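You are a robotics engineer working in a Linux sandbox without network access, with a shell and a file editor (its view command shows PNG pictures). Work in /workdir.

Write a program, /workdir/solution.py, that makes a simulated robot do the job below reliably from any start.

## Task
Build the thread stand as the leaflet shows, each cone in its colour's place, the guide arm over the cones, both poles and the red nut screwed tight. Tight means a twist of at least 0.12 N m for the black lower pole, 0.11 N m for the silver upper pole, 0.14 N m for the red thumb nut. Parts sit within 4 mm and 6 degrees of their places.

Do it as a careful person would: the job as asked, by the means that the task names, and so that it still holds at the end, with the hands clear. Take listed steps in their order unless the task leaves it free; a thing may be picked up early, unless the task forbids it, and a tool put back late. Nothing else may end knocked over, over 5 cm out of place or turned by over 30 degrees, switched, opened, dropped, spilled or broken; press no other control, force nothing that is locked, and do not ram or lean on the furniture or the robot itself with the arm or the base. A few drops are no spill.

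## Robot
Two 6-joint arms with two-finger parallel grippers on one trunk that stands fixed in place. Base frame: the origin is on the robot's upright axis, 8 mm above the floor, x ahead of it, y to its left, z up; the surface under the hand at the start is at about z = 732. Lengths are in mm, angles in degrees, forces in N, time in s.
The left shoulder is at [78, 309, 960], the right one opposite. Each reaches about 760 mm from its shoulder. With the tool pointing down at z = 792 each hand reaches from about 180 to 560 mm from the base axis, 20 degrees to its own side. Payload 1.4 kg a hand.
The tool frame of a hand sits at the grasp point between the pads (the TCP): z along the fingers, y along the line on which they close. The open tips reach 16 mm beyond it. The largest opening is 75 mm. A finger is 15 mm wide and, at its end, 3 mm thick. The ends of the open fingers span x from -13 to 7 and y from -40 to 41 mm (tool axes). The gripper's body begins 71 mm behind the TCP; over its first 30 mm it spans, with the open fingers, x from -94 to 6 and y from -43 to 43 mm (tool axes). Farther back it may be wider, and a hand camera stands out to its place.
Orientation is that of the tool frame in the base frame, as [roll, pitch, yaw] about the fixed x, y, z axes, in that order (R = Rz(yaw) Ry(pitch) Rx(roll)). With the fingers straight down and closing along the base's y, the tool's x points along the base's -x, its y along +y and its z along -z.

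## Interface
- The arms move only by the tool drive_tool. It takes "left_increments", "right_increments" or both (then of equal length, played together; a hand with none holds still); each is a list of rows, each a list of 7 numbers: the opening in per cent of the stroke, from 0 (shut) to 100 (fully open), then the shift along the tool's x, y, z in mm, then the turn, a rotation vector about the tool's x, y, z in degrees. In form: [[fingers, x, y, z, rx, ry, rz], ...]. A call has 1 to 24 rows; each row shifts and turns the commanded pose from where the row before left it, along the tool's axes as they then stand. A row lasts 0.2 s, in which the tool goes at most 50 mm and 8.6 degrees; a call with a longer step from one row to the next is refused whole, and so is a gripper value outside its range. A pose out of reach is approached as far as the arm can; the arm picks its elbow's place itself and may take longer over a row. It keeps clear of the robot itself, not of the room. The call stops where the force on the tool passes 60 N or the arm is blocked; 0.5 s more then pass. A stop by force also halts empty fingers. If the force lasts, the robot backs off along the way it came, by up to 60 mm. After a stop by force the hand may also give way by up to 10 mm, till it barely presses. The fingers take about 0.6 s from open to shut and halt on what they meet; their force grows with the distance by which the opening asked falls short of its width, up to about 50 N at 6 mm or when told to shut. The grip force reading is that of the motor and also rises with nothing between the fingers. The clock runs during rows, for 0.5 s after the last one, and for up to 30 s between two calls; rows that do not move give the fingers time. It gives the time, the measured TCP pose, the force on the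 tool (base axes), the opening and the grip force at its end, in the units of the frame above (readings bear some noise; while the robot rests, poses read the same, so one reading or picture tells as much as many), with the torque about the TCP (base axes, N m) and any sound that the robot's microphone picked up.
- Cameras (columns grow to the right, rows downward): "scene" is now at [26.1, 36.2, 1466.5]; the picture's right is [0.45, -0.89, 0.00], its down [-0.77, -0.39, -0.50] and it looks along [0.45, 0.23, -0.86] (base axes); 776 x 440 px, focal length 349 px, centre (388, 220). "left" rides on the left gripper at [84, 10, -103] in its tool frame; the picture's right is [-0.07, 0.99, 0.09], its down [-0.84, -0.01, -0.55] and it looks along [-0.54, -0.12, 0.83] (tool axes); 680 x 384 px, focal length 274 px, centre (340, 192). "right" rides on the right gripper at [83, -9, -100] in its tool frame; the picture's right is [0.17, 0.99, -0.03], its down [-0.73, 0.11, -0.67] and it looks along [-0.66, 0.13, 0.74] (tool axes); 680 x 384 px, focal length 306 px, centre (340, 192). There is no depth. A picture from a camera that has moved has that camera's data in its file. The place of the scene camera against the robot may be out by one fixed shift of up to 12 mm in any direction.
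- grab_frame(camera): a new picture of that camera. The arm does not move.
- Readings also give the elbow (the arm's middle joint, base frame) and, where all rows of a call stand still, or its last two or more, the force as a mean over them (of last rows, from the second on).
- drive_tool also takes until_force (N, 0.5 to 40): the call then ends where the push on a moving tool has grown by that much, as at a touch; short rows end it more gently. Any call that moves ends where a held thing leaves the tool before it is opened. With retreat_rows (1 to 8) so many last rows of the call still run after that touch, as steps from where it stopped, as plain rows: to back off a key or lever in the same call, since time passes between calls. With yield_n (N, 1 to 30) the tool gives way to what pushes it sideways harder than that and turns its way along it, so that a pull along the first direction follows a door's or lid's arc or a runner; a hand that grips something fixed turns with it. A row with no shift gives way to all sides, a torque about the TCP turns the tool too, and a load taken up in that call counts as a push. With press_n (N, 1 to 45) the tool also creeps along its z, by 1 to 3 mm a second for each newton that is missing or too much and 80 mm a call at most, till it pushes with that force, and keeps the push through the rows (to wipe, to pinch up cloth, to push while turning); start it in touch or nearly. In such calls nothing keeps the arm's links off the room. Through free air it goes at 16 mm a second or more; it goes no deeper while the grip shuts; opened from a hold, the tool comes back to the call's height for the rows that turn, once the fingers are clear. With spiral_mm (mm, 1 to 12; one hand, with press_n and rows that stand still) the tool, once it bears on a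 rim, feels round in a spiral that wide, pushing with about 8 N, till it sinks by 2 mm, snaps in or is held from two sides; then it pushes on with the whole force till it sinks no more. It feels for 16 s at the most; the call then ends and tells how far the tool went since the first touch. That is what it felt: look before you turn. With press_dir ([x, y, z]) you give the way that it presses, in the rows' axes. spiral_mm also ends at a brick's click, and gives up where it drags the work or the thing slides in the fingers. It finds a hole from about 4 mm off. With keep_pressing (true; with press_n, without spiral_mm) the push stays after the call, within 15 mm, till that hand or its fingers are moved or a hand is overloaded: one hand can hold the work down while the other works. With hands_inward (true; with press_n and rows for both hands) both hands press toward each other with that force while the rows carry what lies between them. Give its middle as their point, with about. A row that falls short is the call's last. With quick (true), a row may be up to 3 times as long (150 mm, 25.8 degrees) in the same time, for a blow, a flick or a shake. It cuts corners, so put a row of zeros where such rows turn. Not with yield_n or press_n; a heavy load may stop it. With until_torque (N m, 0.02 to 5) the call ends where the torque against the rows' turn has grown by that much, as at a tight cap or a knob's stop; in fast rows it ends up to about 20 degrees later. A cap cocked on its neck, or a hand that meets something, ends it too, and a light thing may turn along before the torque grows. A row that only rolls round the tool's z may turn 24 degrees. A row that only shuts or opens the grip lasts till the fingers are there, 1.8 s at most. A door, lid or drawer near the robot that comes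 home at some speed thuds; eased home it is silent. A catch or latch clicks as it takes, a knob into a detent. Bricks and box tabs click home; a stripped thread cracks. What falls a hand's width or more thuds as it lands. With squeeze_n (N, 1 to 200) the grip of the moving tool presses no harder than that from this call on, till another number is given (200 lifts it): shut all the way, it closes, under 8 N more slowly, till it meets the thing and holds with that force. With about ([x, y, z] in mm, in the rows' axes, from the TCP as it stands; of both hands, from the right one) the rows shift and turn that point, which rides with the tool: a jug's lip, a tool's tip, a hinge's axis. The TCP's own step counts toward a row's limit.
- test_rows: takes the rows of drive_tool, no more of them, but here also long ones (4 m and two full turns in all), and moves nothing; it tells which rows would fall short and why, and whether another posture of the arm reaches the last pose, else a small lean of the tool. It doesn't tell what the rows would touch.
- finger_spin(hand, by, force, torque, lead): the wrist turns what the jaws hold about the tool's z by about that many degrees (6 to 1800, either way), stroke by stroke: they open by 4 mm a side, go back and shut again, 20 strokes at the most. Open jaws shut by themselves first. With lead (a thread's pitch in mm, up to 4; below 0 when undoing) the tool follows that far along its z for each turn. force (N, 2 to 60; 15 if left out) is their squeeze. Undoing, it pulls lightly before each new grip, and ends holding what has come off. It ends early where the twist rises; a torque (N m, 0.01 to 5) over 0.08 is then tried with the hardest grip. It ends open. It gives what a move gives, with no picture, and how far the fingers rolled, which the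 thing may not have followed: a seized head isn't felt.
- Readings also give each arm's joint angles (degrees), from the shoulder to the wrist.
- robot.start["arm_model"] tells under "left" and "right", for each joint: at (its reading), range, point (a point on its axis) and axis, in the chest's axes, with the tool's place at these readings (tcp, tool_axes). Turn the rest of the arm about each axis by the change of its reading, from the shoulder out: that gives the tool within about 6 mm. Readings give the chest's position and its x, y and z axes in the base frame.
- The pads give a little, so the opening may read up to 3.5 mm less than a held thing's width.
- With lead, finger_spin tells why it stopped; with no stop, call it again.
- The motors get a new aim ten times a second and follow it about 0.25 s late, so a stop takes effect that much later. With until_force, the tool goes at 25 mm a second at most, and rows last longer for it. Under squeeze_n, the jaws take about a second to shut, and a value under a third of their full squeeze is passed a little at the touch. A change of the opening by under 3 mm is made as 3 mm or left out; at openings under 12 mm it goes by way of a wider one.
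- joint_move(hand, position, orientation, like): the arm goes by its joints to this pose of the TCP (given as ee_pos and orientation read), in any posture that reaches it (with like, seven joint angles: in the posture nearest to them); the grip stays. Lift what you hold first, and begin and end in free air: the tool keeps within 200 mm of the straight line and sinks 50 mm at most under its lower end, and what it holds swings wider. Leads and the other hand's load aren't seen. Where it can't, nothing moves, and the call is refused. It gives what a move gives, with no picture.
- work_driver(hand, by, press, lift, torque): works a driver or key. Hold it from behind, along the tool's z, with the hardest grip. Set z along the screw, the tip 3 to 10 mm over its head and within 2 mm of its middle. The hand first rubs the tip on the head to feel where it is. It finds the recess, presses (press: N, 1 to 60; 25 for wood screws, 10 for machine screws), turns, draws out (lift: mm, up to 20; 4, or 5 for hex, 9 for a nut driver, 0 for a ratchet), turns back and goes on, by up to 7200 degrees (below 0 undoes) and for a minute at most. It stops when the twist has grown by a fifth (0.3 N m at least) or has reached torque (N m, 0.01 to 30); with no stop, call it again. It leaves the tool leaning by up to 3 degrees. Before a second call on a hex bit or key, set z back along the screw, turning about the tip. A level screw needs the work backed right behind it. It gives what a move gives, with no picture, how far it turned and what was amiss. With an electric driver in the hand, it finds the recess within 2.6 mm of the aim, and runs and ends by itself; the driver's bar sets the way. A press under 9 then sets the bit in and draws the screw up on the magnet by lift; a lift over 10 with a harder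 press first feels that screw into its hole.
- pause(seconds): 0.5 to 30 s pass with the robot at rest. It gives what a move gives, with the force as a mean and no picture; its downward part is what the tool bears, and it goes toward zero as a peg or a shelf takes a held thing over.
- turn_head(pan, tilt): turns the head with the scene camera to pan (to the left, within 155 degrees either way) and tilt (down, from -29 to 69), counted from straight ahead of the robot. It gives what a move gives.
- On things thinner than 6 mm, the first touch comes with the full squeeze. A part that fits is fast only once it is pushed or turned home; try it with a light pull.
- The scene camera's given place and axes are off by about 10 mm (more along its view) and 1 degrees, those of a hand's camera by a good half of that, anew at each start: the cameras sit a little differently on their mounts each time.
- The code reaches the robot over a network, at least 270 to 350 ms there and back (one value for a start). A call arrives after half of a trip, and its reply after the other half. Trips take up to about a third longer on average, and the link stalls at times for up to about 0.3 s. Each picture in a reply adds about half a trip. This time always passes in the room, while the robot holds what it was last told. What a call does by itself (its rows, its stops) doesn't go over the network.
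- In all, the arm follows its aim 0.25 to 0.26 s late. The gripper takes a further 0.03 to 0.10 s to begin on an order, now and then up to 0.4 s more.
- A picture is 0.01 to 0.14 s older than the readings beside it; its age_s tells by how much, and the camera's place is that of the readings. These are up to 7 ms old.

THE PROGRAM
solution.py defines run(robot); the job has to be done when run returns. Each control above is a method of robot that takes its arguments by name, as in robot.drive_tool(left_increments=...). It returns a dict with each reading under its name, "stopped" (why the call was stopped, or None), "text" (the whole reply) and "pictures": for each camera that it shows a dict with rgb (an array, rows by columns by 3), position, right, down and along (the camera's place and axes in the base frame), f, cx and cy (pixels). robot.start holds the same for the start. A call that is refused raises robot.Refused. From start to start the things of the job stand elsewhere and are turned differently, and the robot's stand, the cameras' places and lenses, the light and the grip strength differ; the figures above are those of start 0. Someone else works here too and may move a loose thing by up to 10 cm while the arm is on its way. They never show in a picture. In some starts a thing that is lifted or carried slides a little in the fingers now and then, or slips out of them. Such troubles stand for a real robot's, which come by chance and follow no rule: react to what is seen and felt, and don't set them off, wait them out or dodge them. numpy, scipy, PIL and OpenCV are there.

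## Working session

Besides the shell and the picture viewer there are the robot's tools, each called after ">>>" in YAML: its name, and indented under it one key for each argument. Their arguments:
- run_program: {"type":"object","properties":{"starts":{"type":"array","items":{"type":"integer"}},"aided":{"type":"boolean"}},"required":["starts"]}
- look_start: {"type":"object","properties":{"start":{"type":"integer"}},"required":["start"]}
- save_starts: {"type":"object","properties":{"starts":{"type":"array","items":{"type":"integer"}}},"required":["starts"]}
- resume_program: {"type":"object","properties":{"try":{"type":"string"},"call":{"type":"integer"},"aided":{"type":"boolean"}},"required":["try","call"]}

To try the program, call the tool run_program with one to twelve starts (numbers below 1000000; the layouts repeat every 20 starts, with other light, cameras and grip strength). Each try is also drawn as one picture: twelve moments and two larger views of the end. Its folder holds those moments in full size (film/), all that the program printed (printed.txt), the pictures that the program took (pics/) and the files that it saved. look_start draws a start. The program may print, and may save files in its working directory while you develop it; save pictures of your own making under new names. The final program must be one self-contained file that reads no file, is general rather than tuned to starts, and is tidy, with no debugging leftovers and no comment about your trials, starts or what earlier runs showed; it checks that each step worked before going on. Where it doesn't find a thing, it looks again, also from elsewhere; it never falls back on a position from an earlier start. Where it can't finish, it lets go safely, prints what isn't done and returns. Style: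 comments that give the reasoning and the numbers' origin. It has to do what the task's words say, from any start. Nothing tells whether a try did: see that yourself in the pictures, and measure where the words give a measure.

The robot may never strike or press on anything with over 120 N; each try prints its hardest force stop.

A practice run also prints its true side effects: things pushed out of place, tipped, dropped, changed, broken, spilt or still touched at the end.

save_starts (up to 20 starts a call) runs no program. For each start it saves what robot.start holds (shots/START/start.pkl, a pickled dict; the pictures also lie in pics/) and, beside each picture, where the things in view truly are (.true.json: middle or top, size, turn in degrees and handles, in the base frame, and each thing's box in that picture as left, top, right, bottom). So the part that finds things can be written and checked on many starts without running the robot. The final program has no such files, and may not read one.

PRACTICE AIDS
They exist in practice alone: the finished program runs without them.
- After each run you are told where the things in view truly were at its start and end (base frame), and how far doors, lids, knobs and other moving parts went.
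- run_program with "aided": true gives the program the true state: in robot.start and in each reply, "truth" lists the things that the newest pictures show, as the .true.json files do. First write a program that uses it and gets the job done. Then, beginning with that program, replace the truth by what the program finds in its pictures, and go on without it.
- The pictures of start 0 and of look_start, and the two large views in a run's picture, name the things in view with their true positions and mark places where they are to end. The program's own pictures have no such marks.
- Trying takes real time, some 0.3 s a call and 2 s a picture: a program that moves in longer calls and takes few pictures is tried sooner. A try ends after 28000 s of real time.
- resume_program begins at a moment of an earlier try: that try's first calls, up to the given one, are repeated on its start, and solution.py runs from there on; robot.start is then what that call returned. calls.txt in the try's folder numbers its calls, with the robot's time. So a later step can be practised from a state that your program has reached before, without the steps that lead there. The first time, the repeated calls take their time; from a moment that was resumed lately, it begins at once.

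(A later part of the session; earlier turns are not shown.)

View /workdir/v/a.png

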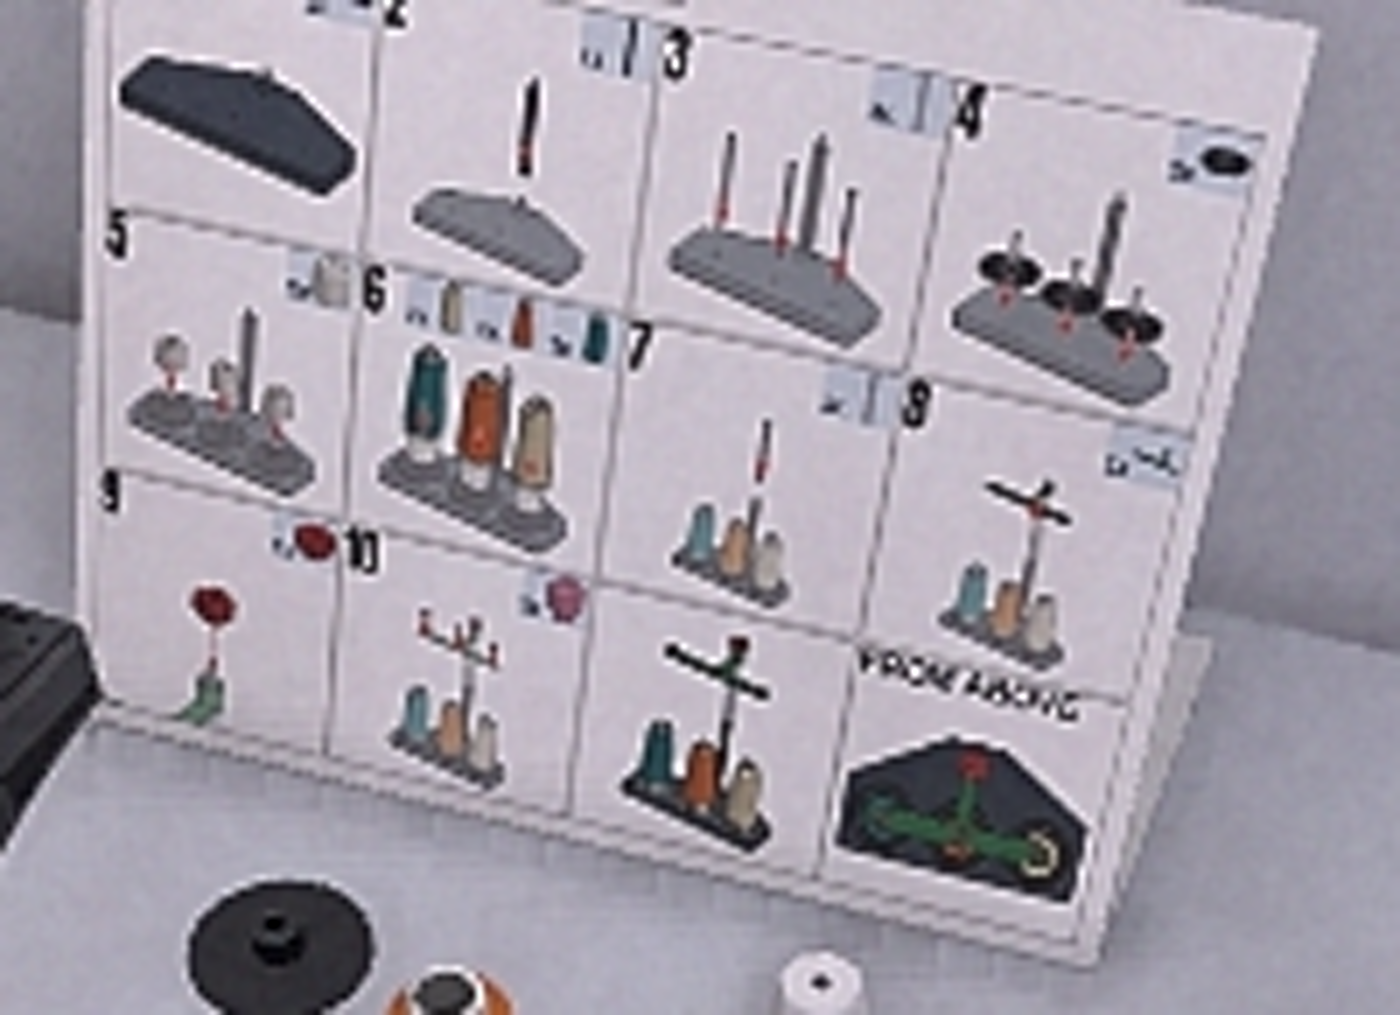

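View /workdir/v/m0.png

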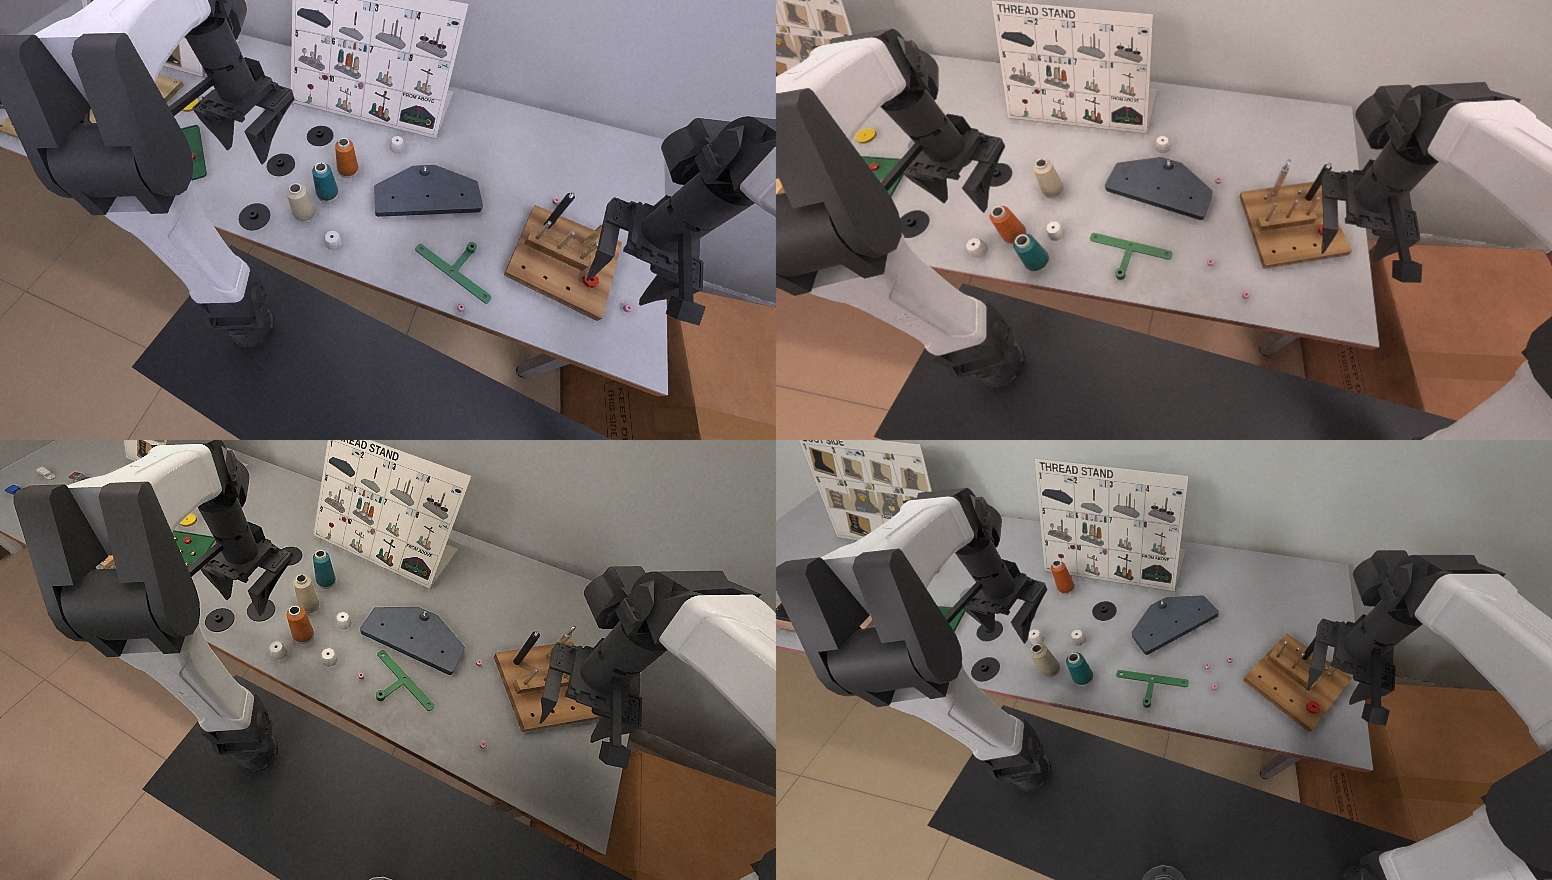

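View /workdir/v/m4.png

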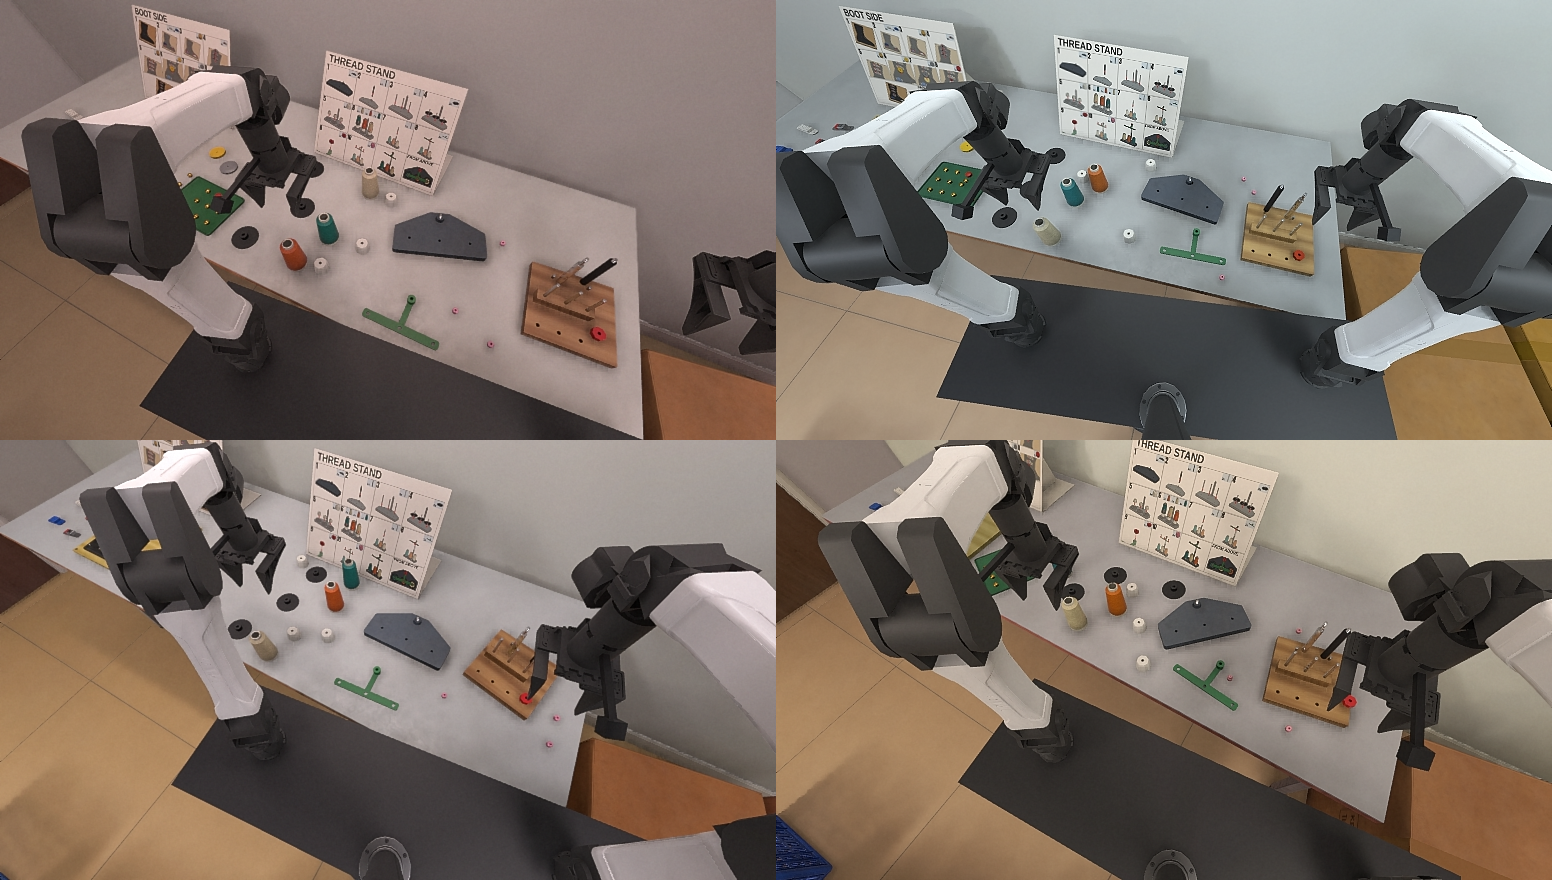

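View /workdir/v/m8.png

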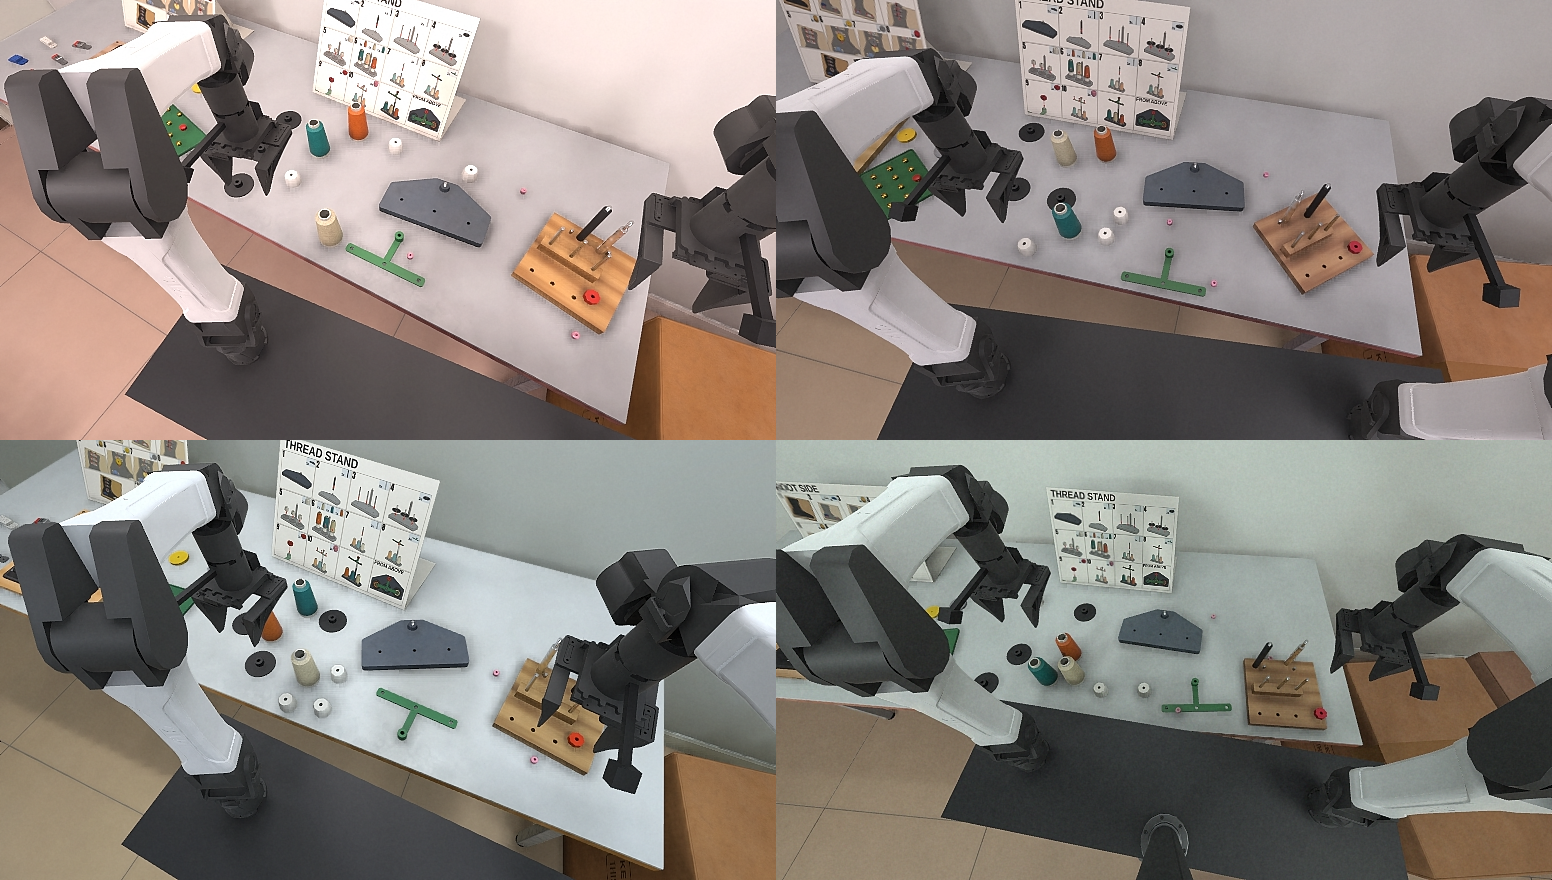

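View /workdir/v/m12.png

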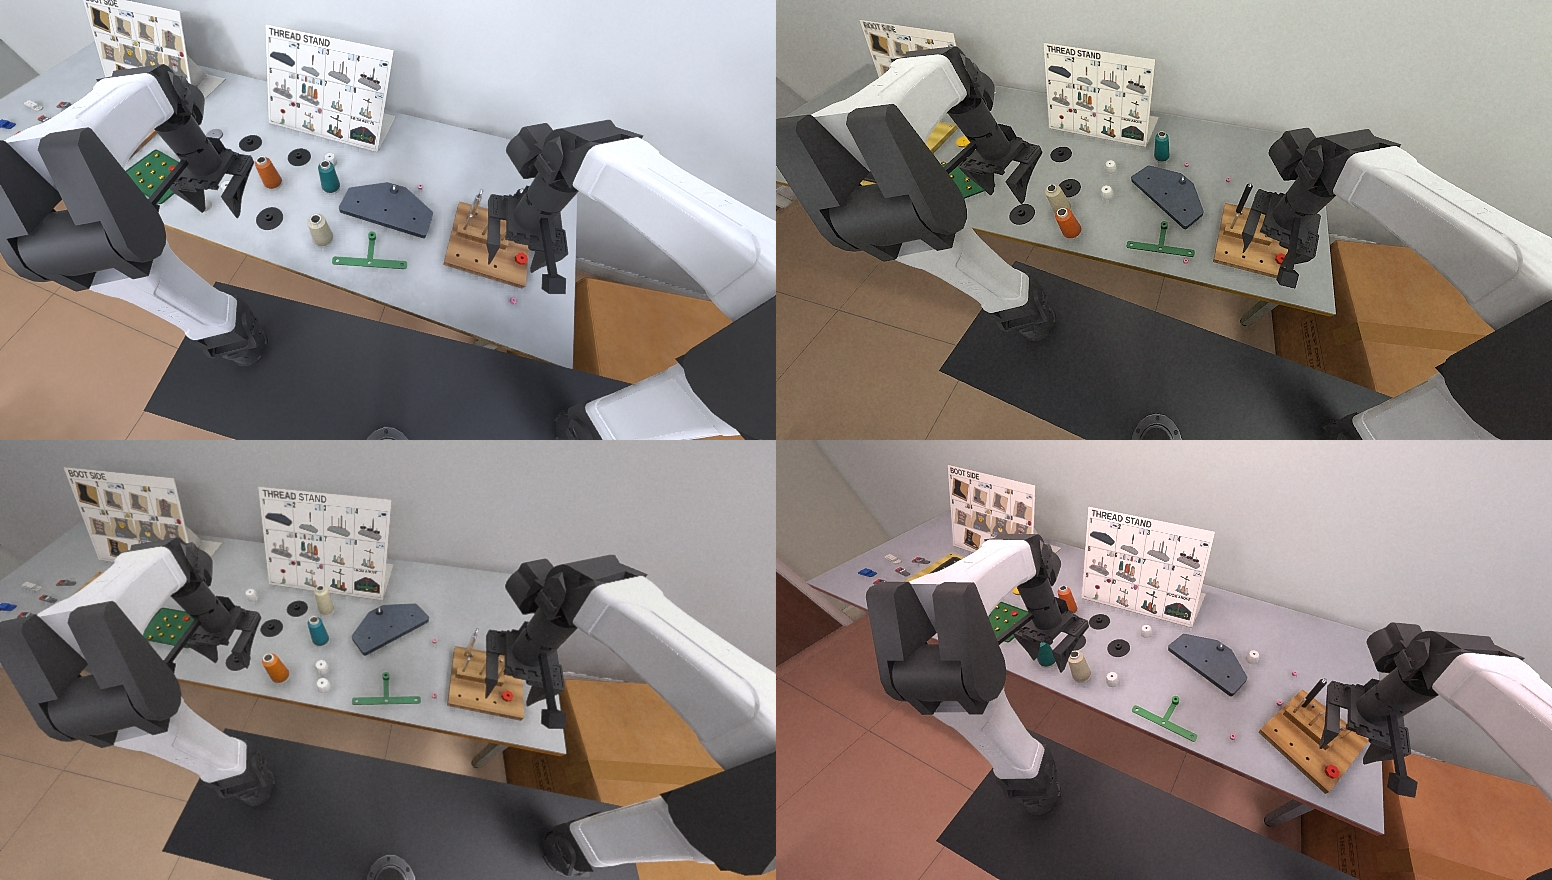

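View /workdir/v/m16.png

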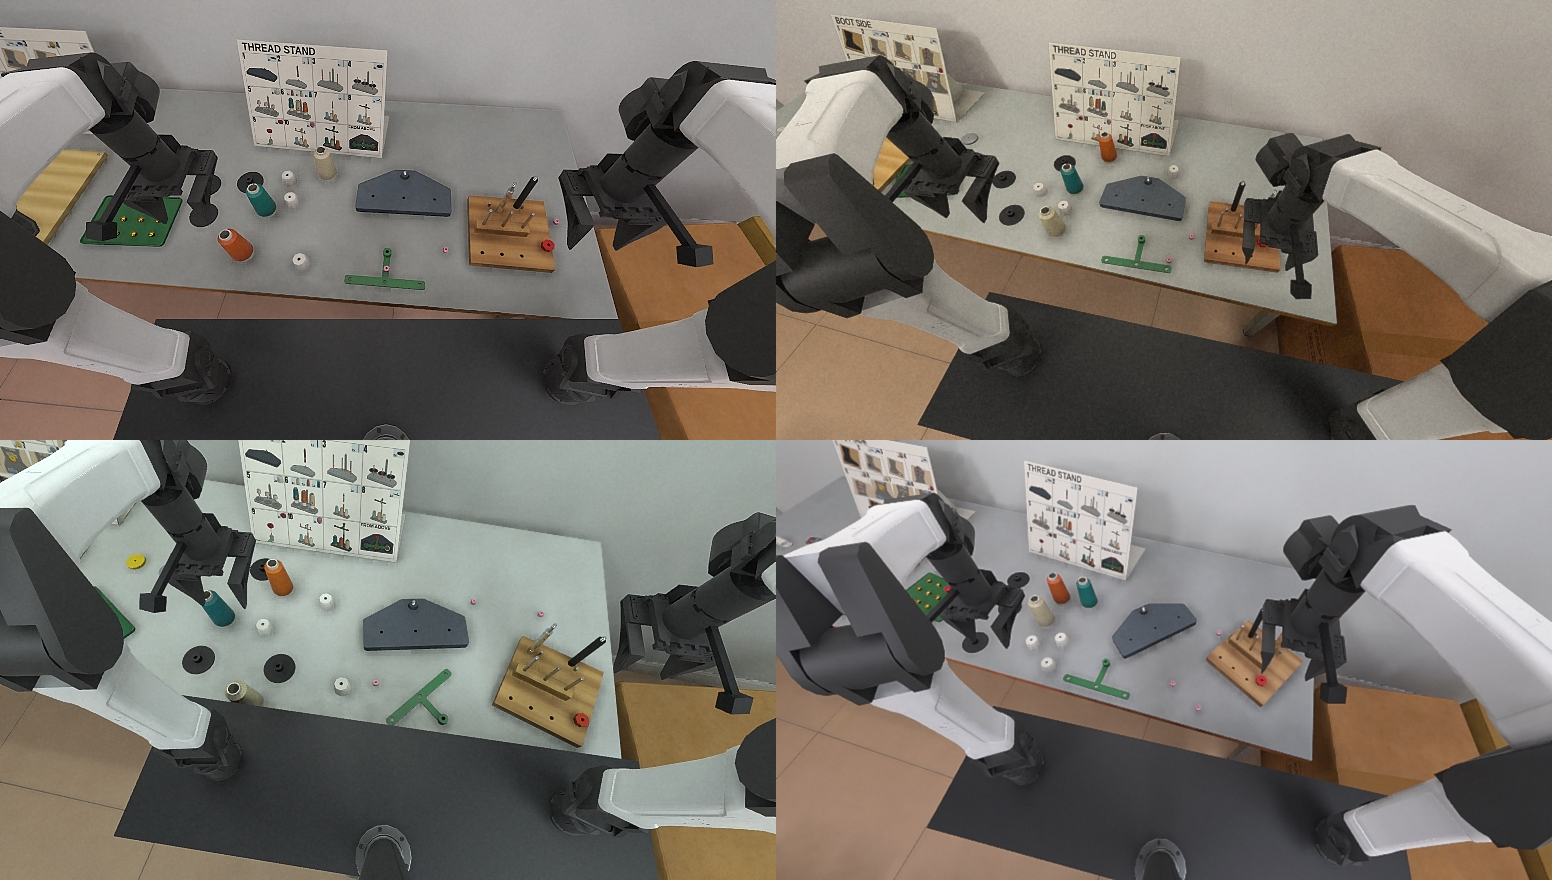

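```bash
cd /workdir; cat > tr.py <<'E'
import json,pickle,collections
import numpy as np
def truth(i):
    out=[]
    for c in ['scene','left','right']:
        for t in json.load(open(f'shots/{i}/pics/000_{c}.true.json'))['things']:
            if not any(o['name']==t['name'] and o.get('centre')==t.get('centre') for o in out): out.append(t)
    return out
if __name__=='__main__':
    D=collections.defaultdict(list)
    for i in range(20):
        for t in truth(i): D[t['name']].append((i,t))
    for n,l in D.items():
        c=np.array([t['centre'] for i,t in l]); s=np.array([t['size'] for i,t in l])
        print(n,len(l),'c',c.min(0),c.max(0),'size',s.min(0),s.max(0),'tilt',set(t['tilt'] for i,t in l), set(k for i,t in l for k in t)-{'name','centre','size','yaw','tilt','foot_top_z','box'})
    for i in range(20):
        s=pickle.load(open(f'shots/{i}/start.pkl','rb'))
        T=truth(i)
        g=[t for t in T if 'guide' in t['name']][0]
        print(i,s['left_ee_pos'],s['right_ee_pos'],s['head pan, tilt'],g['centre'],g['yaw'],g['foot_top_z'],[s['pictures'][c]['f'] for c in ['scene','left','right']])
E
python3 tr.py
```

```text
steel spindle 60 c [ 312. -348.  792.] [524. -41. 810.] size [  7.   7. 102.] [  8.   8. 108.] tilt {0} set()
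black cone dish 60 c [227. 293. 739.] [698. 706. 757.] size [72. 72. 17.] [77. 77. 18.] tilt {0} set()
white cone centre 60 c [258. -25. 745.] [681. 684. 763.] size [40. 40. 28.] [42. 42. 29.] tilt {0} set()
teal thread cone 20 c [274. 256. 784.] [709. 660. 802.] size [ 54.  54. 102.] [ 57.  57. 108.] tilt {0} set()
orange thread cone 20 c [290. 248. 784.] [710. 649. 802.] size [ 54.  54. 102.] [ 57.  57. 108.] tilt {0} set()
cream thread cone 20 c [192. 172. 784.] [655. 503. 802.] size [ 54.  54. 102.] [ 57.  57. 108.] tilt {0} set()
green guide arm 20 c [239. -66. 740.] [397. 258. 758.] size [189.  92.  18.] [200.  97.  20.] tilt {0} set()
pink thread eyelet 57 c [ 236. -440.  737.] [678. 245. 756.] size [14. 14. 13.] [15. 15. 14.] tilt {0, 180} set()
black lower pole 3 c [ 497. -263.  819.] [553. -52. 830.] size [ 17.  17. 132.] [ 18.  18. 134.] tilt {0} set()
0 [277.9, 436.6, 1008.4] [347.4, -187.7, 955.9] [26.6, 59.7] [390.0, 30.0, 741.0] -104.0 [732.0, 751.0] [349.2, 274.5, 306.1]
1 [272.7, 450.1, 954.9] [347.3, -187.8, 955.5] [15.4, 59.8] [329.0, 194.0, 742.0] 90.0 [732.0, 751.0] [359.1, 274.4, 276.0]
2 [270.1, 454.0, 957.7] [304.0, -138.3, 959.1] [26.8, 61.2] [330.0, 166.0, 745.0] 66.0 [736.0, 755.0] [341.7, 282.5, 298.8]
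3 [280.6, 437.5, 969.6] [342.4, -195.5, 970.8] [18.1, 59.3] [338.0, 164.0, 757.0] 99.0 [747.0, 766.0] [309.3, 303.5, 271.5]
4 [311.5, 364.5, 969.0] [308.6, -411.7, 1000.3] [19.5, 56.5] [258.0, 56.0, 757.0] -95.0 [748.0, 767.0] [293.8, 304.0, 298.0]
5 [309.5, 369.8, 955.3] [349.5, -335.0, 956.2] [7.6, 61.0] [357.0, -47.0, 741.0] -94.0 [732.0, 751.0] [267.1, 321.7, 275.6]
6 [349.3, 491.4, 956.2] [287.3, -169.6, 1006.5] [21.6, 62.0] [309.0, 184.0, 745.0] -92.0 [735.0, 754.0] [289.2, 316.1, 311.3]
7 [278.0, 436.3, 1003.4] [287.4, -169.3, 1015.2] [24.1, 61.8] [397.0, 75.0, 740.0] -103.0 [730.0, 750.0] [296.4, 264.4, 323.6]
8 [287.1, 419.8, 962.3] [313.6, -239.7, 1027.0] [22.8, 59.0] [362.0, 162.0, 750.0] -95.0 [741.0, 760.0] [357.6, 284.3, 308.3]
9 [304.9, 377.5, 948.3] [291.6, -337.6, 976.3] [7.3, 59.4] [329.0, 43.0, 742.0] -94.0 [733.0, 751.0] [343.2, 279.3, 275.8]
10 [276.0, 443.6, 968.2] [305.8, -130.1, 1013.3] [24.1, 56.5] [337.0, 121.0, 756.0] 89.0 [746.0, 765.0] [364.6, 319.9, 263.2]
11 [307.7, 376.4, 992.4] [308.3, -332.4, 967.4] [8.1, 63.2] [290.0, -33.0, 754.0] -80.0 [745.0, 763.0] [264.6, 288.8, 313.6]
12 [280.5, 436.7, 969.8] [297.9, -150.1, 972.0] [13.8, 59.9] [362.0, 143.0, 756.0] -81.0 [746.0, 765.0] [291.2, 321.5, 325.2]
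13 [259.4, 459.5, 990.1] [316.0, -105.6, 968.5] [19.0, 58.5] [396.0, 144.0, 752.0] -79.0 [742.0, 761.0] [267.6, 308.2, 264.0]
14 [284.8, 425.9, 965.6] [288.3, -167.5, 1007.8] [11.5, 58.0] [387.0, 95.0, 750.0] -78.0 [740.0, 760.0] [276.9, 319.3, 303.9]
15 [286.3, 420.8, 972.6] [332.2, -212.1, 974.5] [22.4, 52.8] [387.0, 153.0, 758.0] -95.0 [748.0, 768.0] [282.8, 272.9, 287.5]
16 [313.0, 357.5, 980.5] [255.5, -349.6, 993.5] [0.7, 59.9] [308.0, 3.0, 747.0] -95.0 [737.0, 756.0] [310.3, 325.7, 319.3]
17 [260.5, 458.3, 1013.1] [304.5, -137.0, 959.9] [11.7, 58.6] [376.0, 159.0, 745.0] -88.0 [736.0, 755.0] [289.0, 313.8, 287.5]
18 [315.2, 347.4, 968.2] [289.3, -381.8, 969.9] [8.4, 65.6] [239.0, -66.0, 757.0] 139.0 [748.0, 766.0] [329.5, 287.7, 317.5]
19 [269.5, 451.7, 964.4] [296.3, -152.5, 1030.0] [12.6, 60.0] [339.0, 258.0, 751.0] -95.0 [741.0, 761.0] [279.6, 324.7, 266.8]
```

```bash
cd /workdir; cat > solution.py <<'E'
import numpy as np, time, os, pickle
from scipy.spatial.transform import Rotation as Rot
def show(tag,r):
    print('=====',tag,list(r.keys()),list(r['pictures'].keys())); print(r['text'][:1800])
def run(robot):
    print(os.getcwd(), [a for a in dir(robot) if not a.startswith('_')])
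    print(robot.start.get('truth'))
    t=time.time()
    r=robot.drive_tool(left_increments=[[100,-10,0,5,0,0,0]]*5); show('drive',r); print(time.time()-t)
    for k in range(3):
        t=time.time();r=robot.drive_tool(left_increments=[[100,0,0,0,0,0,0]]*2); print(r['t'],r['left_ee_pos'],r['left_orientation'],r['left_force'],time.time()-t)
    for k in range(8):
        t=time.time();r=robot.drive_tool(left_increments=[[100,0,1,0,0,0,0]]); print('y',r['t'],r['left_ee_pos'],r['left_orientation'],r['left_force'],time.time()-t)
    for k in range(8):
        t=time.time();r=robot.drive_tool(left_increments=[[100,0,-1,0,0,0,0]]); print('-y',r['t'],r['left_ee_pos'],r['left_orientation'],r['left_force'],time.time()-t)
    for k in range(8):
        t=time.time();r=robot.drive_tool(left_increments=[[100,1,0,0,0,0,0]]); print('x',r['t'],r['left_ee_pos'],r['left_orientation'],r['left_force'],time.time()-t)
    for k in range(8):
        t=time.time();r=robot.drive_tool(left_increments=[[100,0,0,-1,0,0,0]]); print('-z',r['t'],r['left_ee_pos'],r['left_orientation'],r['left_force'],time.time()-t)
    t=time.time();r=robot.grab_frame(camera='left'); show('grab',r); print(time.time()-t)
    t=time.time();r=robot.test_rows(left_increments=[[100,-100,0,0,0,0,0]]*4); show('test',r); print(time.time()-t)
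    t=time.time();r=robot.pause(seconds=1); show('pause',r); print(time.time()-t)
    t=time.time();r=robot.turn_head(pan=20,tilt=45); show('head',r); print(time.time()-t)
    t=time.time();r=robot.joint_move(hand='left',position=[400,300,950],orientation=[180,0,180]); show('jm',r); print(time.time()-t)
    t=time.time();r=robot.grab_frame(camera='left');print(time.time()-t)
E
```

```text
(no output)
```

>>> run_program:
  starts: [0]
  aided: true

```text
start 0: the program ran to its end; ended at 48 s after 42 calls; force stops 0; side effects: none; picture: runs/002_start0/film.png
truly, at the start (base frame, mm): steel spindle middle [493.0, -98.0, 792.0], turned -142.0 degrees; black cone dish middle [275.0, 515.0, 740.0], turned 13.0 degrees; white cone centre middle [302.0, 310.0, 746.0], turned 131.0 degrees; teal thread cone middle [412.0, 394.0, 784.0], turned -138.0 degrees; steel spindle middle [491.0, -145.0, 792.0], turned 8.0 degrees; black cone dish middle [434.0, 552.0, 740.0], turned -176.0 degrees; white cone centre middle [626.0, 305.0, 746.0], turned 83.0 degrees; orange thread cone middle [499.0, 386.0, 784.0], turned 168.0 degrees; steel spindle middle [489.0, -193.0, 792.0], turned -153.0 degrees; black cone dish middle [568.0, 515.0, 740.0], turned 115.0 degrees; white cone centre middle [572.0, 684.0, 746.0], turned 36.0 degrees; cream thread cone middle [337.0, 412.0, 784.0], turned -96.0 degrees; green guide arm middle [390.0, 30.0, 741.0], turned -104.0 degrees; pink thread eyelet middle [638.0, -120.0, 739.0], turned 45.0 degrees; pink thread eyelet middle [440.0, -313.0, 739.0], turned -61.0 degrees; pink thread eyelet middle [288.0, -6.0, 739.0], turned 115.0 degrees
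truly, at the end (base frame, mm): steel spindle middle [493.0, -98.0, 792.0], turned -142.0 degrees; black cone dish middle [275.0, 515.0, 740.0], turned 13.0 degrees; white cone centre middle [302.0, 310.0, 746.0], turned 131.0 degrees; teal thread cone middle [412.0, 394.0, 784.0], turned -138.0 degrees; steel spindle middle [491.0, -145.0, 792.0], turned 8.0 degrees; black cone dish middle [434.0, 552.0, 740.0], turned -176.0 degrees; white cone centre middle [626.0, 305.0, 746.0], turned 83.0 degrees; orange thread cone middle [499.0, 386.0, 784.0], turned 168.0 degrees; steel spindle middle [489.0, -193.0, 792.0], turned -153.0 degrees; black cone dish middle [568.0, 515.0, 740.0], turned 115.0 degrees; white cone centre middle [572.0, 684.0, 746.0], turned 36.0 degrees; cream thread cone middle [337.0, 412.0, 784.0], turned -96.0 degrees; green guide arm middle [390.0, 30.0, 741.0], turned -104.0 degrees; pink thread eyelet middle [638.0, -120.0, 739.0], turned 45.0 degrees; pink thread eyelet middle [440.0, -313.0, 739.0], turned -61.0 degrees; pink thread eyelet middle [288.0, -6.0, 739.0], turned 115.0 degrees
 16.9, 0.0, 90.5, 72.2, 89.6, 18.4]
right_elbow: [151.9, -268.8, 1213.0]
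chest position: [-0.1, 0.1, 959.9]
chest axes: [[1.0, 0.0, 0.0], [0.0, 1.0, 0.0], [0.0, 0.0, 1.0]]
head pan, tilt: [26.6, 59.7]
0.647341251373291
===== head ['stopped', 'text', 't', 'left_ee_pos', 'left_orientation', 'left_force', 'left_ft_torque', 'left_finger_gap', 'left_finger_force', 'left_joint angles', 'left_elbow', 'right_ee_pos', 'right_orientation', 'right_force', 'right_ft_torque', 'right_finger_gap', 'right_finger_force', 'right_joint angles', 'right_elbow', 'chest position', 'chest axes', 'head pan, tilt', 'truth', 'pictures'] []
t: 46.3
left_ee_pos: [320.7, 436.4, 990.1]
left_orientation: [179.6, 0.0, -179.7]
left_force: [-1.2, 0.2, -1.8]
left_ft_torque: [0.01, -0.05, 0.03]
left_finger_gap: 74.9
left_finger_force: 0.0
left_joint angles: [-24.0, 13.4, 0.0, 87.3, 79.1, 90.4, -23.7]
left_elbow: [134.2, 333.1, 1217.1]
right_ee_pos: [347.4, -187.6, 956.0]
right_orientation: [179.6, 0.2, -179.8]
right_force: [-0.4, -0.9, -0.4]
right_ft_torque: [0.01, 0.0, 0.0]
right_finger_gap: 74.9
right_finger_force: 0.0
right_joint angles: [18.6, 16.9, 0.0, 90.5, 72.2, 89.6, 18.4]
right_elbow: [151.9, -268.8, 1213.0]
chest position: [-0.1, 0.1, 959.9]
chest axes: [[1.0, 0.0, 0.0], [0.0, 1.0, 0.0], [0.0, 0.0, 1.0]]
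head pan, tilt: [20.0, 45.0]
0.7334713935852051
===== jm ['stopped', 'text', 't', 'left_ee_pos', 'left_orientation', 'left_force', 'left_ft_torque', 'left_finger_gap', 'left_finger_force', 'left_joint angles', 'left_elbow', 'right_ee_pos', 'right_orientation', 'right_force', 'right_ft_torque', 'right_finger_gap', 'right_finger_force', 'right_joint angles', 'right_elbow', 'chest position', 'chest axes', 'head pan, tilt', 'truth', 'pictures'] []
t: 47.6
left_ee_pos: [400.0, 300.1, 950.4]
left_orientation: [180.0, 0.0, 180.0]
left_force: [-6.6, 1.3, -1.5]
left_ft_torque: [0.02, -0.02, -0.03]
left_finger_gap: 74.9
left_finger_force: 0.1
left_joint angles: [0.0, 25.0, 0.0, 80.7, 74.2, 90.0, -0.1]
left_elbow: [191.9, 300.0, 1199.2]
right_ee_pos: [347.4, -187.9, 956.0]
right_orientation: [179.6, 0.2, -179.8]
right_force: [1.3, 0.5, -0.3]
right_ft_torque: [-0.01, -0.02, -0.04]
right_finger_gap: 74.9
right_finger_force: 0.0
right_joint angles: [18.5, 16.9, 0.0, 90.5, 72.2, 89.6, 18.3]
right_elbow: [151.9, -268.8, 1213.0]
chest position: [-0.1, 0.1, 959.9]
chest axes: [[1.0, -0.0001, 0.0], [0.0001, 1.0, 0.0], [0.0, 0.0, 1.0]]
head pan, tilt: [20.0, 45.0]
0.5616252422332764
0.593909502029419
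```

```bash
cd /workdir; ls -R runs | head -60; grep -v "^right_\|^chest\|^head\|^left_elbow" runs/002_start0/printed.txt | cut -c1-400 | sed 's/\[.stopped.*head pan, tilt.//' | head -90; cat runs/002_start0/calls.txt | head -5
```

```text
runs:
002_start0

runs/002_start0:
calls.txt
film
film.png
pics
printed.txt
solution.py

runs/002_start0/film:
00_0s.png
01_6s.png
02_11s.png
03_11s.png
04_17s.png
05_23s.png
06_28s.png
07_34s.png
08_40s.png
09_40s.png
10_45s.png
11_48s.png

runs/002_start0/pics:
000_left.json
000_left.png
000_right.json
000_right.png
000_scene.json
000_scene.png
044_left.json
044_left.png
050_left.json
050_left.png
/workdir/runs/002_start0 ['Refused', 'start']
[{'name': 'steel spindle', 'centre': [493.0, -98.0, 792.0], 'size': [8.0, 8.0, 105.0], 'yaw': -142.0, 'tilt': 0, 'foot_top_z': [739.0, 845.0]}, {'name': 'black cone dish', 'centre': [275.0, 515.0, 740.0], 'size': [75.0, 75.0, 17.0], 'yaw': 13.0, 'tilt': 0, 'foot_top_z': [732.0, 749.0]}, {'name': 'white cone centre', 'centre': [302.0, 310.0, 746.0], 'size': [41.0, 41.0, 29.0], 'yaw': 131.0, 'tilt':
===== drive ['stopped', 'text', 't', 'left_ee_pos', 'left_orientation', 'left_force', 'left_ft_torque', 'left_finger_gap', 'left_finger_force', 'left_joint angles', 'left_elbow', 'right_ee_pos', 'right_orientation', 'right_force', 'right_ft_torque', 'right_finger_gap', 'right_finger_force', 'right_joint angles', 'right_elbow', "left joints allow a turn about the tool's z of", 'chest position', 'ch
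t: 1.7
left_ee_pos: [326.5, 437.3, 984.4]
left_orientation: [179.7, -0.1, 180.0]
left_force: [-3.1, -0.6, -1.2]
left_ft_torque: [0.0, 0.01, -0.02]
left_finger_gap: 74.9
left_finger_force: 0.0
left_joint angles: [-23.6, 14.8, 0.0, 86.9, 78.3, 90.4, -23.7]
left joints allow a turn about the tool's z of: [90.0, -150.0]
0.7494876384735107
3.1 [326.5, 437.3, 984.4] [179.7, -0.1, 180.0] [-3.2, -0.7, -0.8] 0.5388181209564209
4.5 [326.5, 437.3, 984.4] [179.7, -0.1, 180.0] [-3.1, -1.7, -1.0] 0.520808219909668
5.8 [326.5, 437.3, 984.4] [179.7, -0.1, 180.0] [-4.1, -0.8, -2.4] 0.4972507953643799
y 7.0 [326.5, 437.3, 984.4] [179.7, -0.1, 180.0] [-3.9, -1.0, -2.0] 0.583946943283081
y 8.1 [326.9, 437.9, 983.9] [179.7, -0.2, -179.9] [-1.6, -0.9, -1.7] 0.43230485916137695
y 9.2 [326.6, 438.4, 983.7] [179.7, -0.1, -179.8] [-2.0, -0.7, -0.9] 0.41807985305786133
y 10.2 [327.4, 439.6, 983.7] [179.6, 0.0, -179.8] [-2.6, -1.6, -1.9] 0.38578009605407715
y 11.3 [326.9, 441.0, 983.9] [179.6, 0.0, -179.6] [-1.1, -0.4, -0.2] 0.38593196868896484
y 12.4 [327.3, 441.6, 984.3] [179.6, 0.0, -179.6] [-2.5, -3.5, -2.0] 1.8667407035827637
y 13.5 [326.9, 443.2, 983.7] [179.6, 0.0, -179.6] [-4.3, -3.0, -2.4] 0.4022512435913086
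y 14.7 [327.0, 444.3, 983.6] [179.6, 0.0, -179.6] [-4.5, -2.2, -1.9] 0.41965174674987793
-y 15.8 [327.4, 443.9, 983.1] [179.6, 0.0, -179.6] [-1.6, -0.1, -0.6] 0.4154016971588135
-y 17.0 [327.6, 442.9, 983.4] [179.6, 0.0, -179.8] [0.9, -0.5, 0.5] 0.4018411636352539
-y 18.1 [328.1, 442.2, 983.7] [179.6, 0.0, -179.9] [1.1, 1.1, 0.5] 0.5305933952331543
-y 19.2 [328.4, 441.7, 983.4] [179.6, 0.0, -180.0] [0.6, 0.7, -0.2] 0.4233121871948242
-y 20.3 [327.5, 440.4, 982.9] [179.7, -0.2, 180.0] [3.9, 2.5, 1.3] 0.4097630977630615
-y 21.5 [328.5, 438.7, 983.1] [179.7, -0.2, 180.0] [2.0, 1.3, 0.1] 0.461651086807251
-y 22.6 [327.5, 437.3, 982.5] [179.7, -0.2, 179.9] [3.0, 2.7, 1.8] 0.42220592498779297
-y 23.7 [327.8, 436.4, 982.6] [179.7, -0.2, 179.9] [2.3, 1.5, 0.1] 0.5239872932434082
x 24.8 [326.4, 436.2, 982.8] [179.7, -0.2, 179.9] [4.8, 2.5, 0.9] 0.4303922653198242
x 25.9 [325.1, 435.5, 982.3] [179.7, -0.3, 180.0] [4.3, 1.6, 0.7] 0.40045166015625
x 27.0 [324.8, 436.2, 982.8] [179.7, -0.2, -179.9] [3.8, 1.3, 1.8] 0.4146113395690918
x 28.3 [324.8, 436.2, 982.8] [179.7, -0.2, -179.9] [4.2, 2.3, 2.0] 0.4886298179626465
x 29.4 [323.4, 436.2, 983.4] [179.7, -0.2, -179.8] [3.5, 1.4, 1.5] 0.576157808303833
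x 30.6 [322.0, 436.0, 983.0] [179.7, -0.2, -179.8] [3.6, 1.1, 1.5] 0.4190993309020996
x 31.7 [321.7, 436.2, 983.5] [179.7, -0.2, -179.7] [4.2, 0.8, 0.1] 0.41202855110168457
x 32.8 [320.4, 436.0, 983.3] [179.7, -0.2, -179.7] [3.6, 1.2, 0.8] 0.4428596496582031
-z 33.9 [319.9, 436.5, 983.8] [179.7, -0.2, -179.6] [2.2, 0.4, -0.2] 0.42494726181030273
-z 35.1 [320.4, 436.0, 984.4] [179.7, -0.1, -179.7] [0.7, -0.4, -1.6] 0.5889937877655029
-z 36.2 [320.1, 436.6, 985.2] [179.6, -0.1, -179.7] [0.5, 0.3, -1.3] 0.38825201988220215
-z 37.4 [320.7, 436.1, 986.1] [179.6, 0.0, -179.7] [-0.4, -0.6, -2.0] 0.4327516555786133
-z 38.5 [320.7, 436.7, 987.4] [179.6, 0.0, -179.7] [-0.9, -0.3, -1.0] 0.39632177352905273
-z 39.5 [321.1, 436.5, 989.0] [179.6, 0.1, -179.7] [-1.5, -0.7, -2.1] 0.3839385509490967
-z 40.7 [321.1, 436.5, 989.0] [179.6, 0.1, -179.7] [-0.5, -1.2, -2.1] 0.5392868518829346
-z 41.8 [320.8, 436.3, 990.1] [179.6, 0.0, -179.7] [-1.8, -1.6, -2.5] 0.41014623641967773
===== grab ['stopped', 'text', 'taken', 'truth', 'pictures'] ['left']
taken
0.5435216426849365
===== test ['stopped', 'text', 'left hand would fall short', 'truth', 'pictures'] []
left hand would fall short: row 1, 2, 3, 4 (row 1: joint 4 at its end (1 is at the shoulder); short by 11.0 mm and 0.0 degrees; no clear posture reaches the last pose from here)
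0.26029276847839355
===== pause ['stopped', 'text', 't', 'left_ee_pos', 'left_orientation', 'left_force', 'left_mean force', 'left_ft_torque', 'left_finger_gap', 'left_finger_force', 'left_joint angles', 'left_elbow', 'right_ee_pos', 'right_orientation', 'right_force', 'right_mean force', 'right_ft_torque', 'right_finger_gap', 'right_finger_force', 'right_joint angles', 'right_elbow', 'chest position', 'chest axes', 
t: 44.6
left_ee_pos: [320.7, 436.4, 990.1]
left_orientation: [179.6, 0.0, -179.7]
left_force: [-0.9, -0.6, -1.9]
left_mean force: [-0.91, -0.57, -1.73]
left_ft_torque: [0.03, -0.01, -0.01]
left_finger_gap: 74.9
left_finger_force: 0.1
left_joint angles: [-24.0, 13.4, 0.0, 87.3, 79.1, 90.4, -23.7]
0.647341251373291
===== head , 'truth', 'pictures'] [
t: 46.3
left_ee_pos: [320.7, 436.4, 990.1]
left_orientation: [179.6, 0.0, -179.7]
left_force: [-1.2, 0.2, -1.8]
left_ft_torque: [0.01, -0.05, 0.03]
left_finger_gap: 74.9
left_finger_force: 0.0
left_joint angles: [-24.0, 13.4, 0.0, 87.3, 79.1, 90.4, -23.7]
0.7334713935852051
===== jm , 'truth', 'pictures'] []
t: 47.6
left_ee_pos: [400.0, 300.1, 950.4]
left_orientation: [180.0, 0.0, 180.0]
left_force: [-6.6, 1.3, -1.5]
left_ft_torque: [0.02, -0.02, -0.03]
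left_finger_gap: 74.9
left_finger_force: 0.1
left_joint angles: [0.0, 25.0, 0.0, 80.7, 74.2, 90.0, -0.1]
0.5616252422332764
0.593909502029419
1 1.7 s drive_tool
2 3.1 s drive_tool
3 4.5 s drive_tool
4 5.8 s drive_tool
5 7.0 s drive_tool
```

View /workdir/runs/002_start0/film.png

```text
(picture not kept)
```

```bash
cd /workdir; cat > kfit.py <<'E'
import pickle,numpy as np
from scipy.optimize import least_squares
from scipy.spatial.transform import Rotation as Rot
np.set_printoptions(precision=2,suppress=True,linewidth=160)
for i in [0,5,8,13]:
    s=pickle.load(open(f'shots/{i}/start.pkl','rb'))
    for h in ['left','right']:
        m=s['arm_model'][h]; P=np.array(m['point']);A=np.array(m['axis']);T=np.array(m['tool_axes']).T
        print(i,h,m['at'], 'in tool:',[(T.T@(P[k]-m['tcp'])) for k in (4,5,6)],[T.T@A[k] for k in (4,5,6)], s['chest position'])
E
python3 kfit.py
```

```text
0 left [-27.34, 5.18, 0.0, 92.73, 81.91, 90.4, -27.16] in tool: [array([ -43.8 ,    0.41, -240.33]), array([ -79.09,   18.04, -166.4 ]), array([ -43.94,   -0.03, -131.02])] [array([0.46, 0.89, 0.01]), array([-0.89,  0.46, -0.  ]), array([ 0., -0., -1.])] [-0.1, 0.1, 959.9]
0 right [18.58, 16.9, 0.0, 90.54, 72.24, 89.66, 18.35] in tool: [array([ -43.81,    0.53, -240.37]), array([ -81.41,   12.43, -166.35]), array([ -43.94,    0.01, -131.06])] [array([0.31, 0.95, 0.01]), array([ 0.95, -0.31, -0.  ]), array([ 0., -0.,  1.])] [-0.1, 0.1, 959.9]
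5 left [-13.11, 6.8, 0.0, 103.03, 70.19, 90.58, -12.81] in tool: [array([ -43.87,    0.72, -240.31]), array([ -82.51,    8.79, -166.32]), array([ -44.05,    0.05, -131.01])] [array([0.22, 0.98, 0.01]), array([-0.98,  0.22,  0.  ]), array([ 0., -0., -1.])] [0.2, 0.0, 959.9]
5 right [-6.13, 13.73, 0.0, 94.54, 71.44, 89.63, -6.5] in tool: [array([ -44.07,    0.54, -240.26]), array([ -83.22,   -4.45, -166.26]), array([ -44.04,   -0.01, -130.96])] [array([-0.11,  0.99,  0.01]), array([ 0.99,  0.11, -0.  ]), array([-0.,  0.,  1.])] [0.2, 0.0, 959.9]
8 left [-23.67, 5.5, 0.0, 102.87, 71.71, 90.37, -23.39] in tool: [array([ -43.84,    0.38, -240.28]), array([ -80.31,   15.61, -166.24]), array([ -43.97,   -0.01, -130.98])] [array([0.4 , 0.92, 0.01]), array([-0.92,  0.4 , -0.  ]), array([ 0.,  0., -1.])] [-0.2, -0.0, 960.0]
8 right [11.31, 7.6, 0.0, 85.67, 86.58, 89.66, 11.1] in tool: [array([ -43.86,    0.38, -240.24]), array([ -82.77,    7.56, -166.23]), array([ -43.99,   -0.02, -130.94])] [array([0.19, 0.98, 0.01]), array([ 0.98, -0.19, -0.  ]), array([-0., -0.,  1.])] [-0.2, -0.0, 960.0]
13 left [-32.95, 3.95, 0.0, 98.26, 77.61, 90.53, -32.72] in tool: [array([ -43.74,    0.58, -240.32]), array([ -77.3 ,   21.35, -166.29]), array([ -44.09,    0.05, -131.01])] [array([0.54, 0.84, 0.01]), array([-0.84,  0.54, -0.  ]), array([ 0., -0., -1.])] [0.3, -0.1, 959.9]
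13 right [32.85, 18.87, 0.0, 85.18, 75.95, 89.74, 32.52] in tool: [array([ -43.82,    0.26, -240.31]), array([ -77.32,   21.18, -166.31]), array([ -43.98,   -0.06, -131.01])] [array([0.54, 0.84, 0.  ]), array([ 0.84, -0.54, -0.  ]), array([-0.,  0.,  1.])] [0.3, -0.1, 959.9]
```

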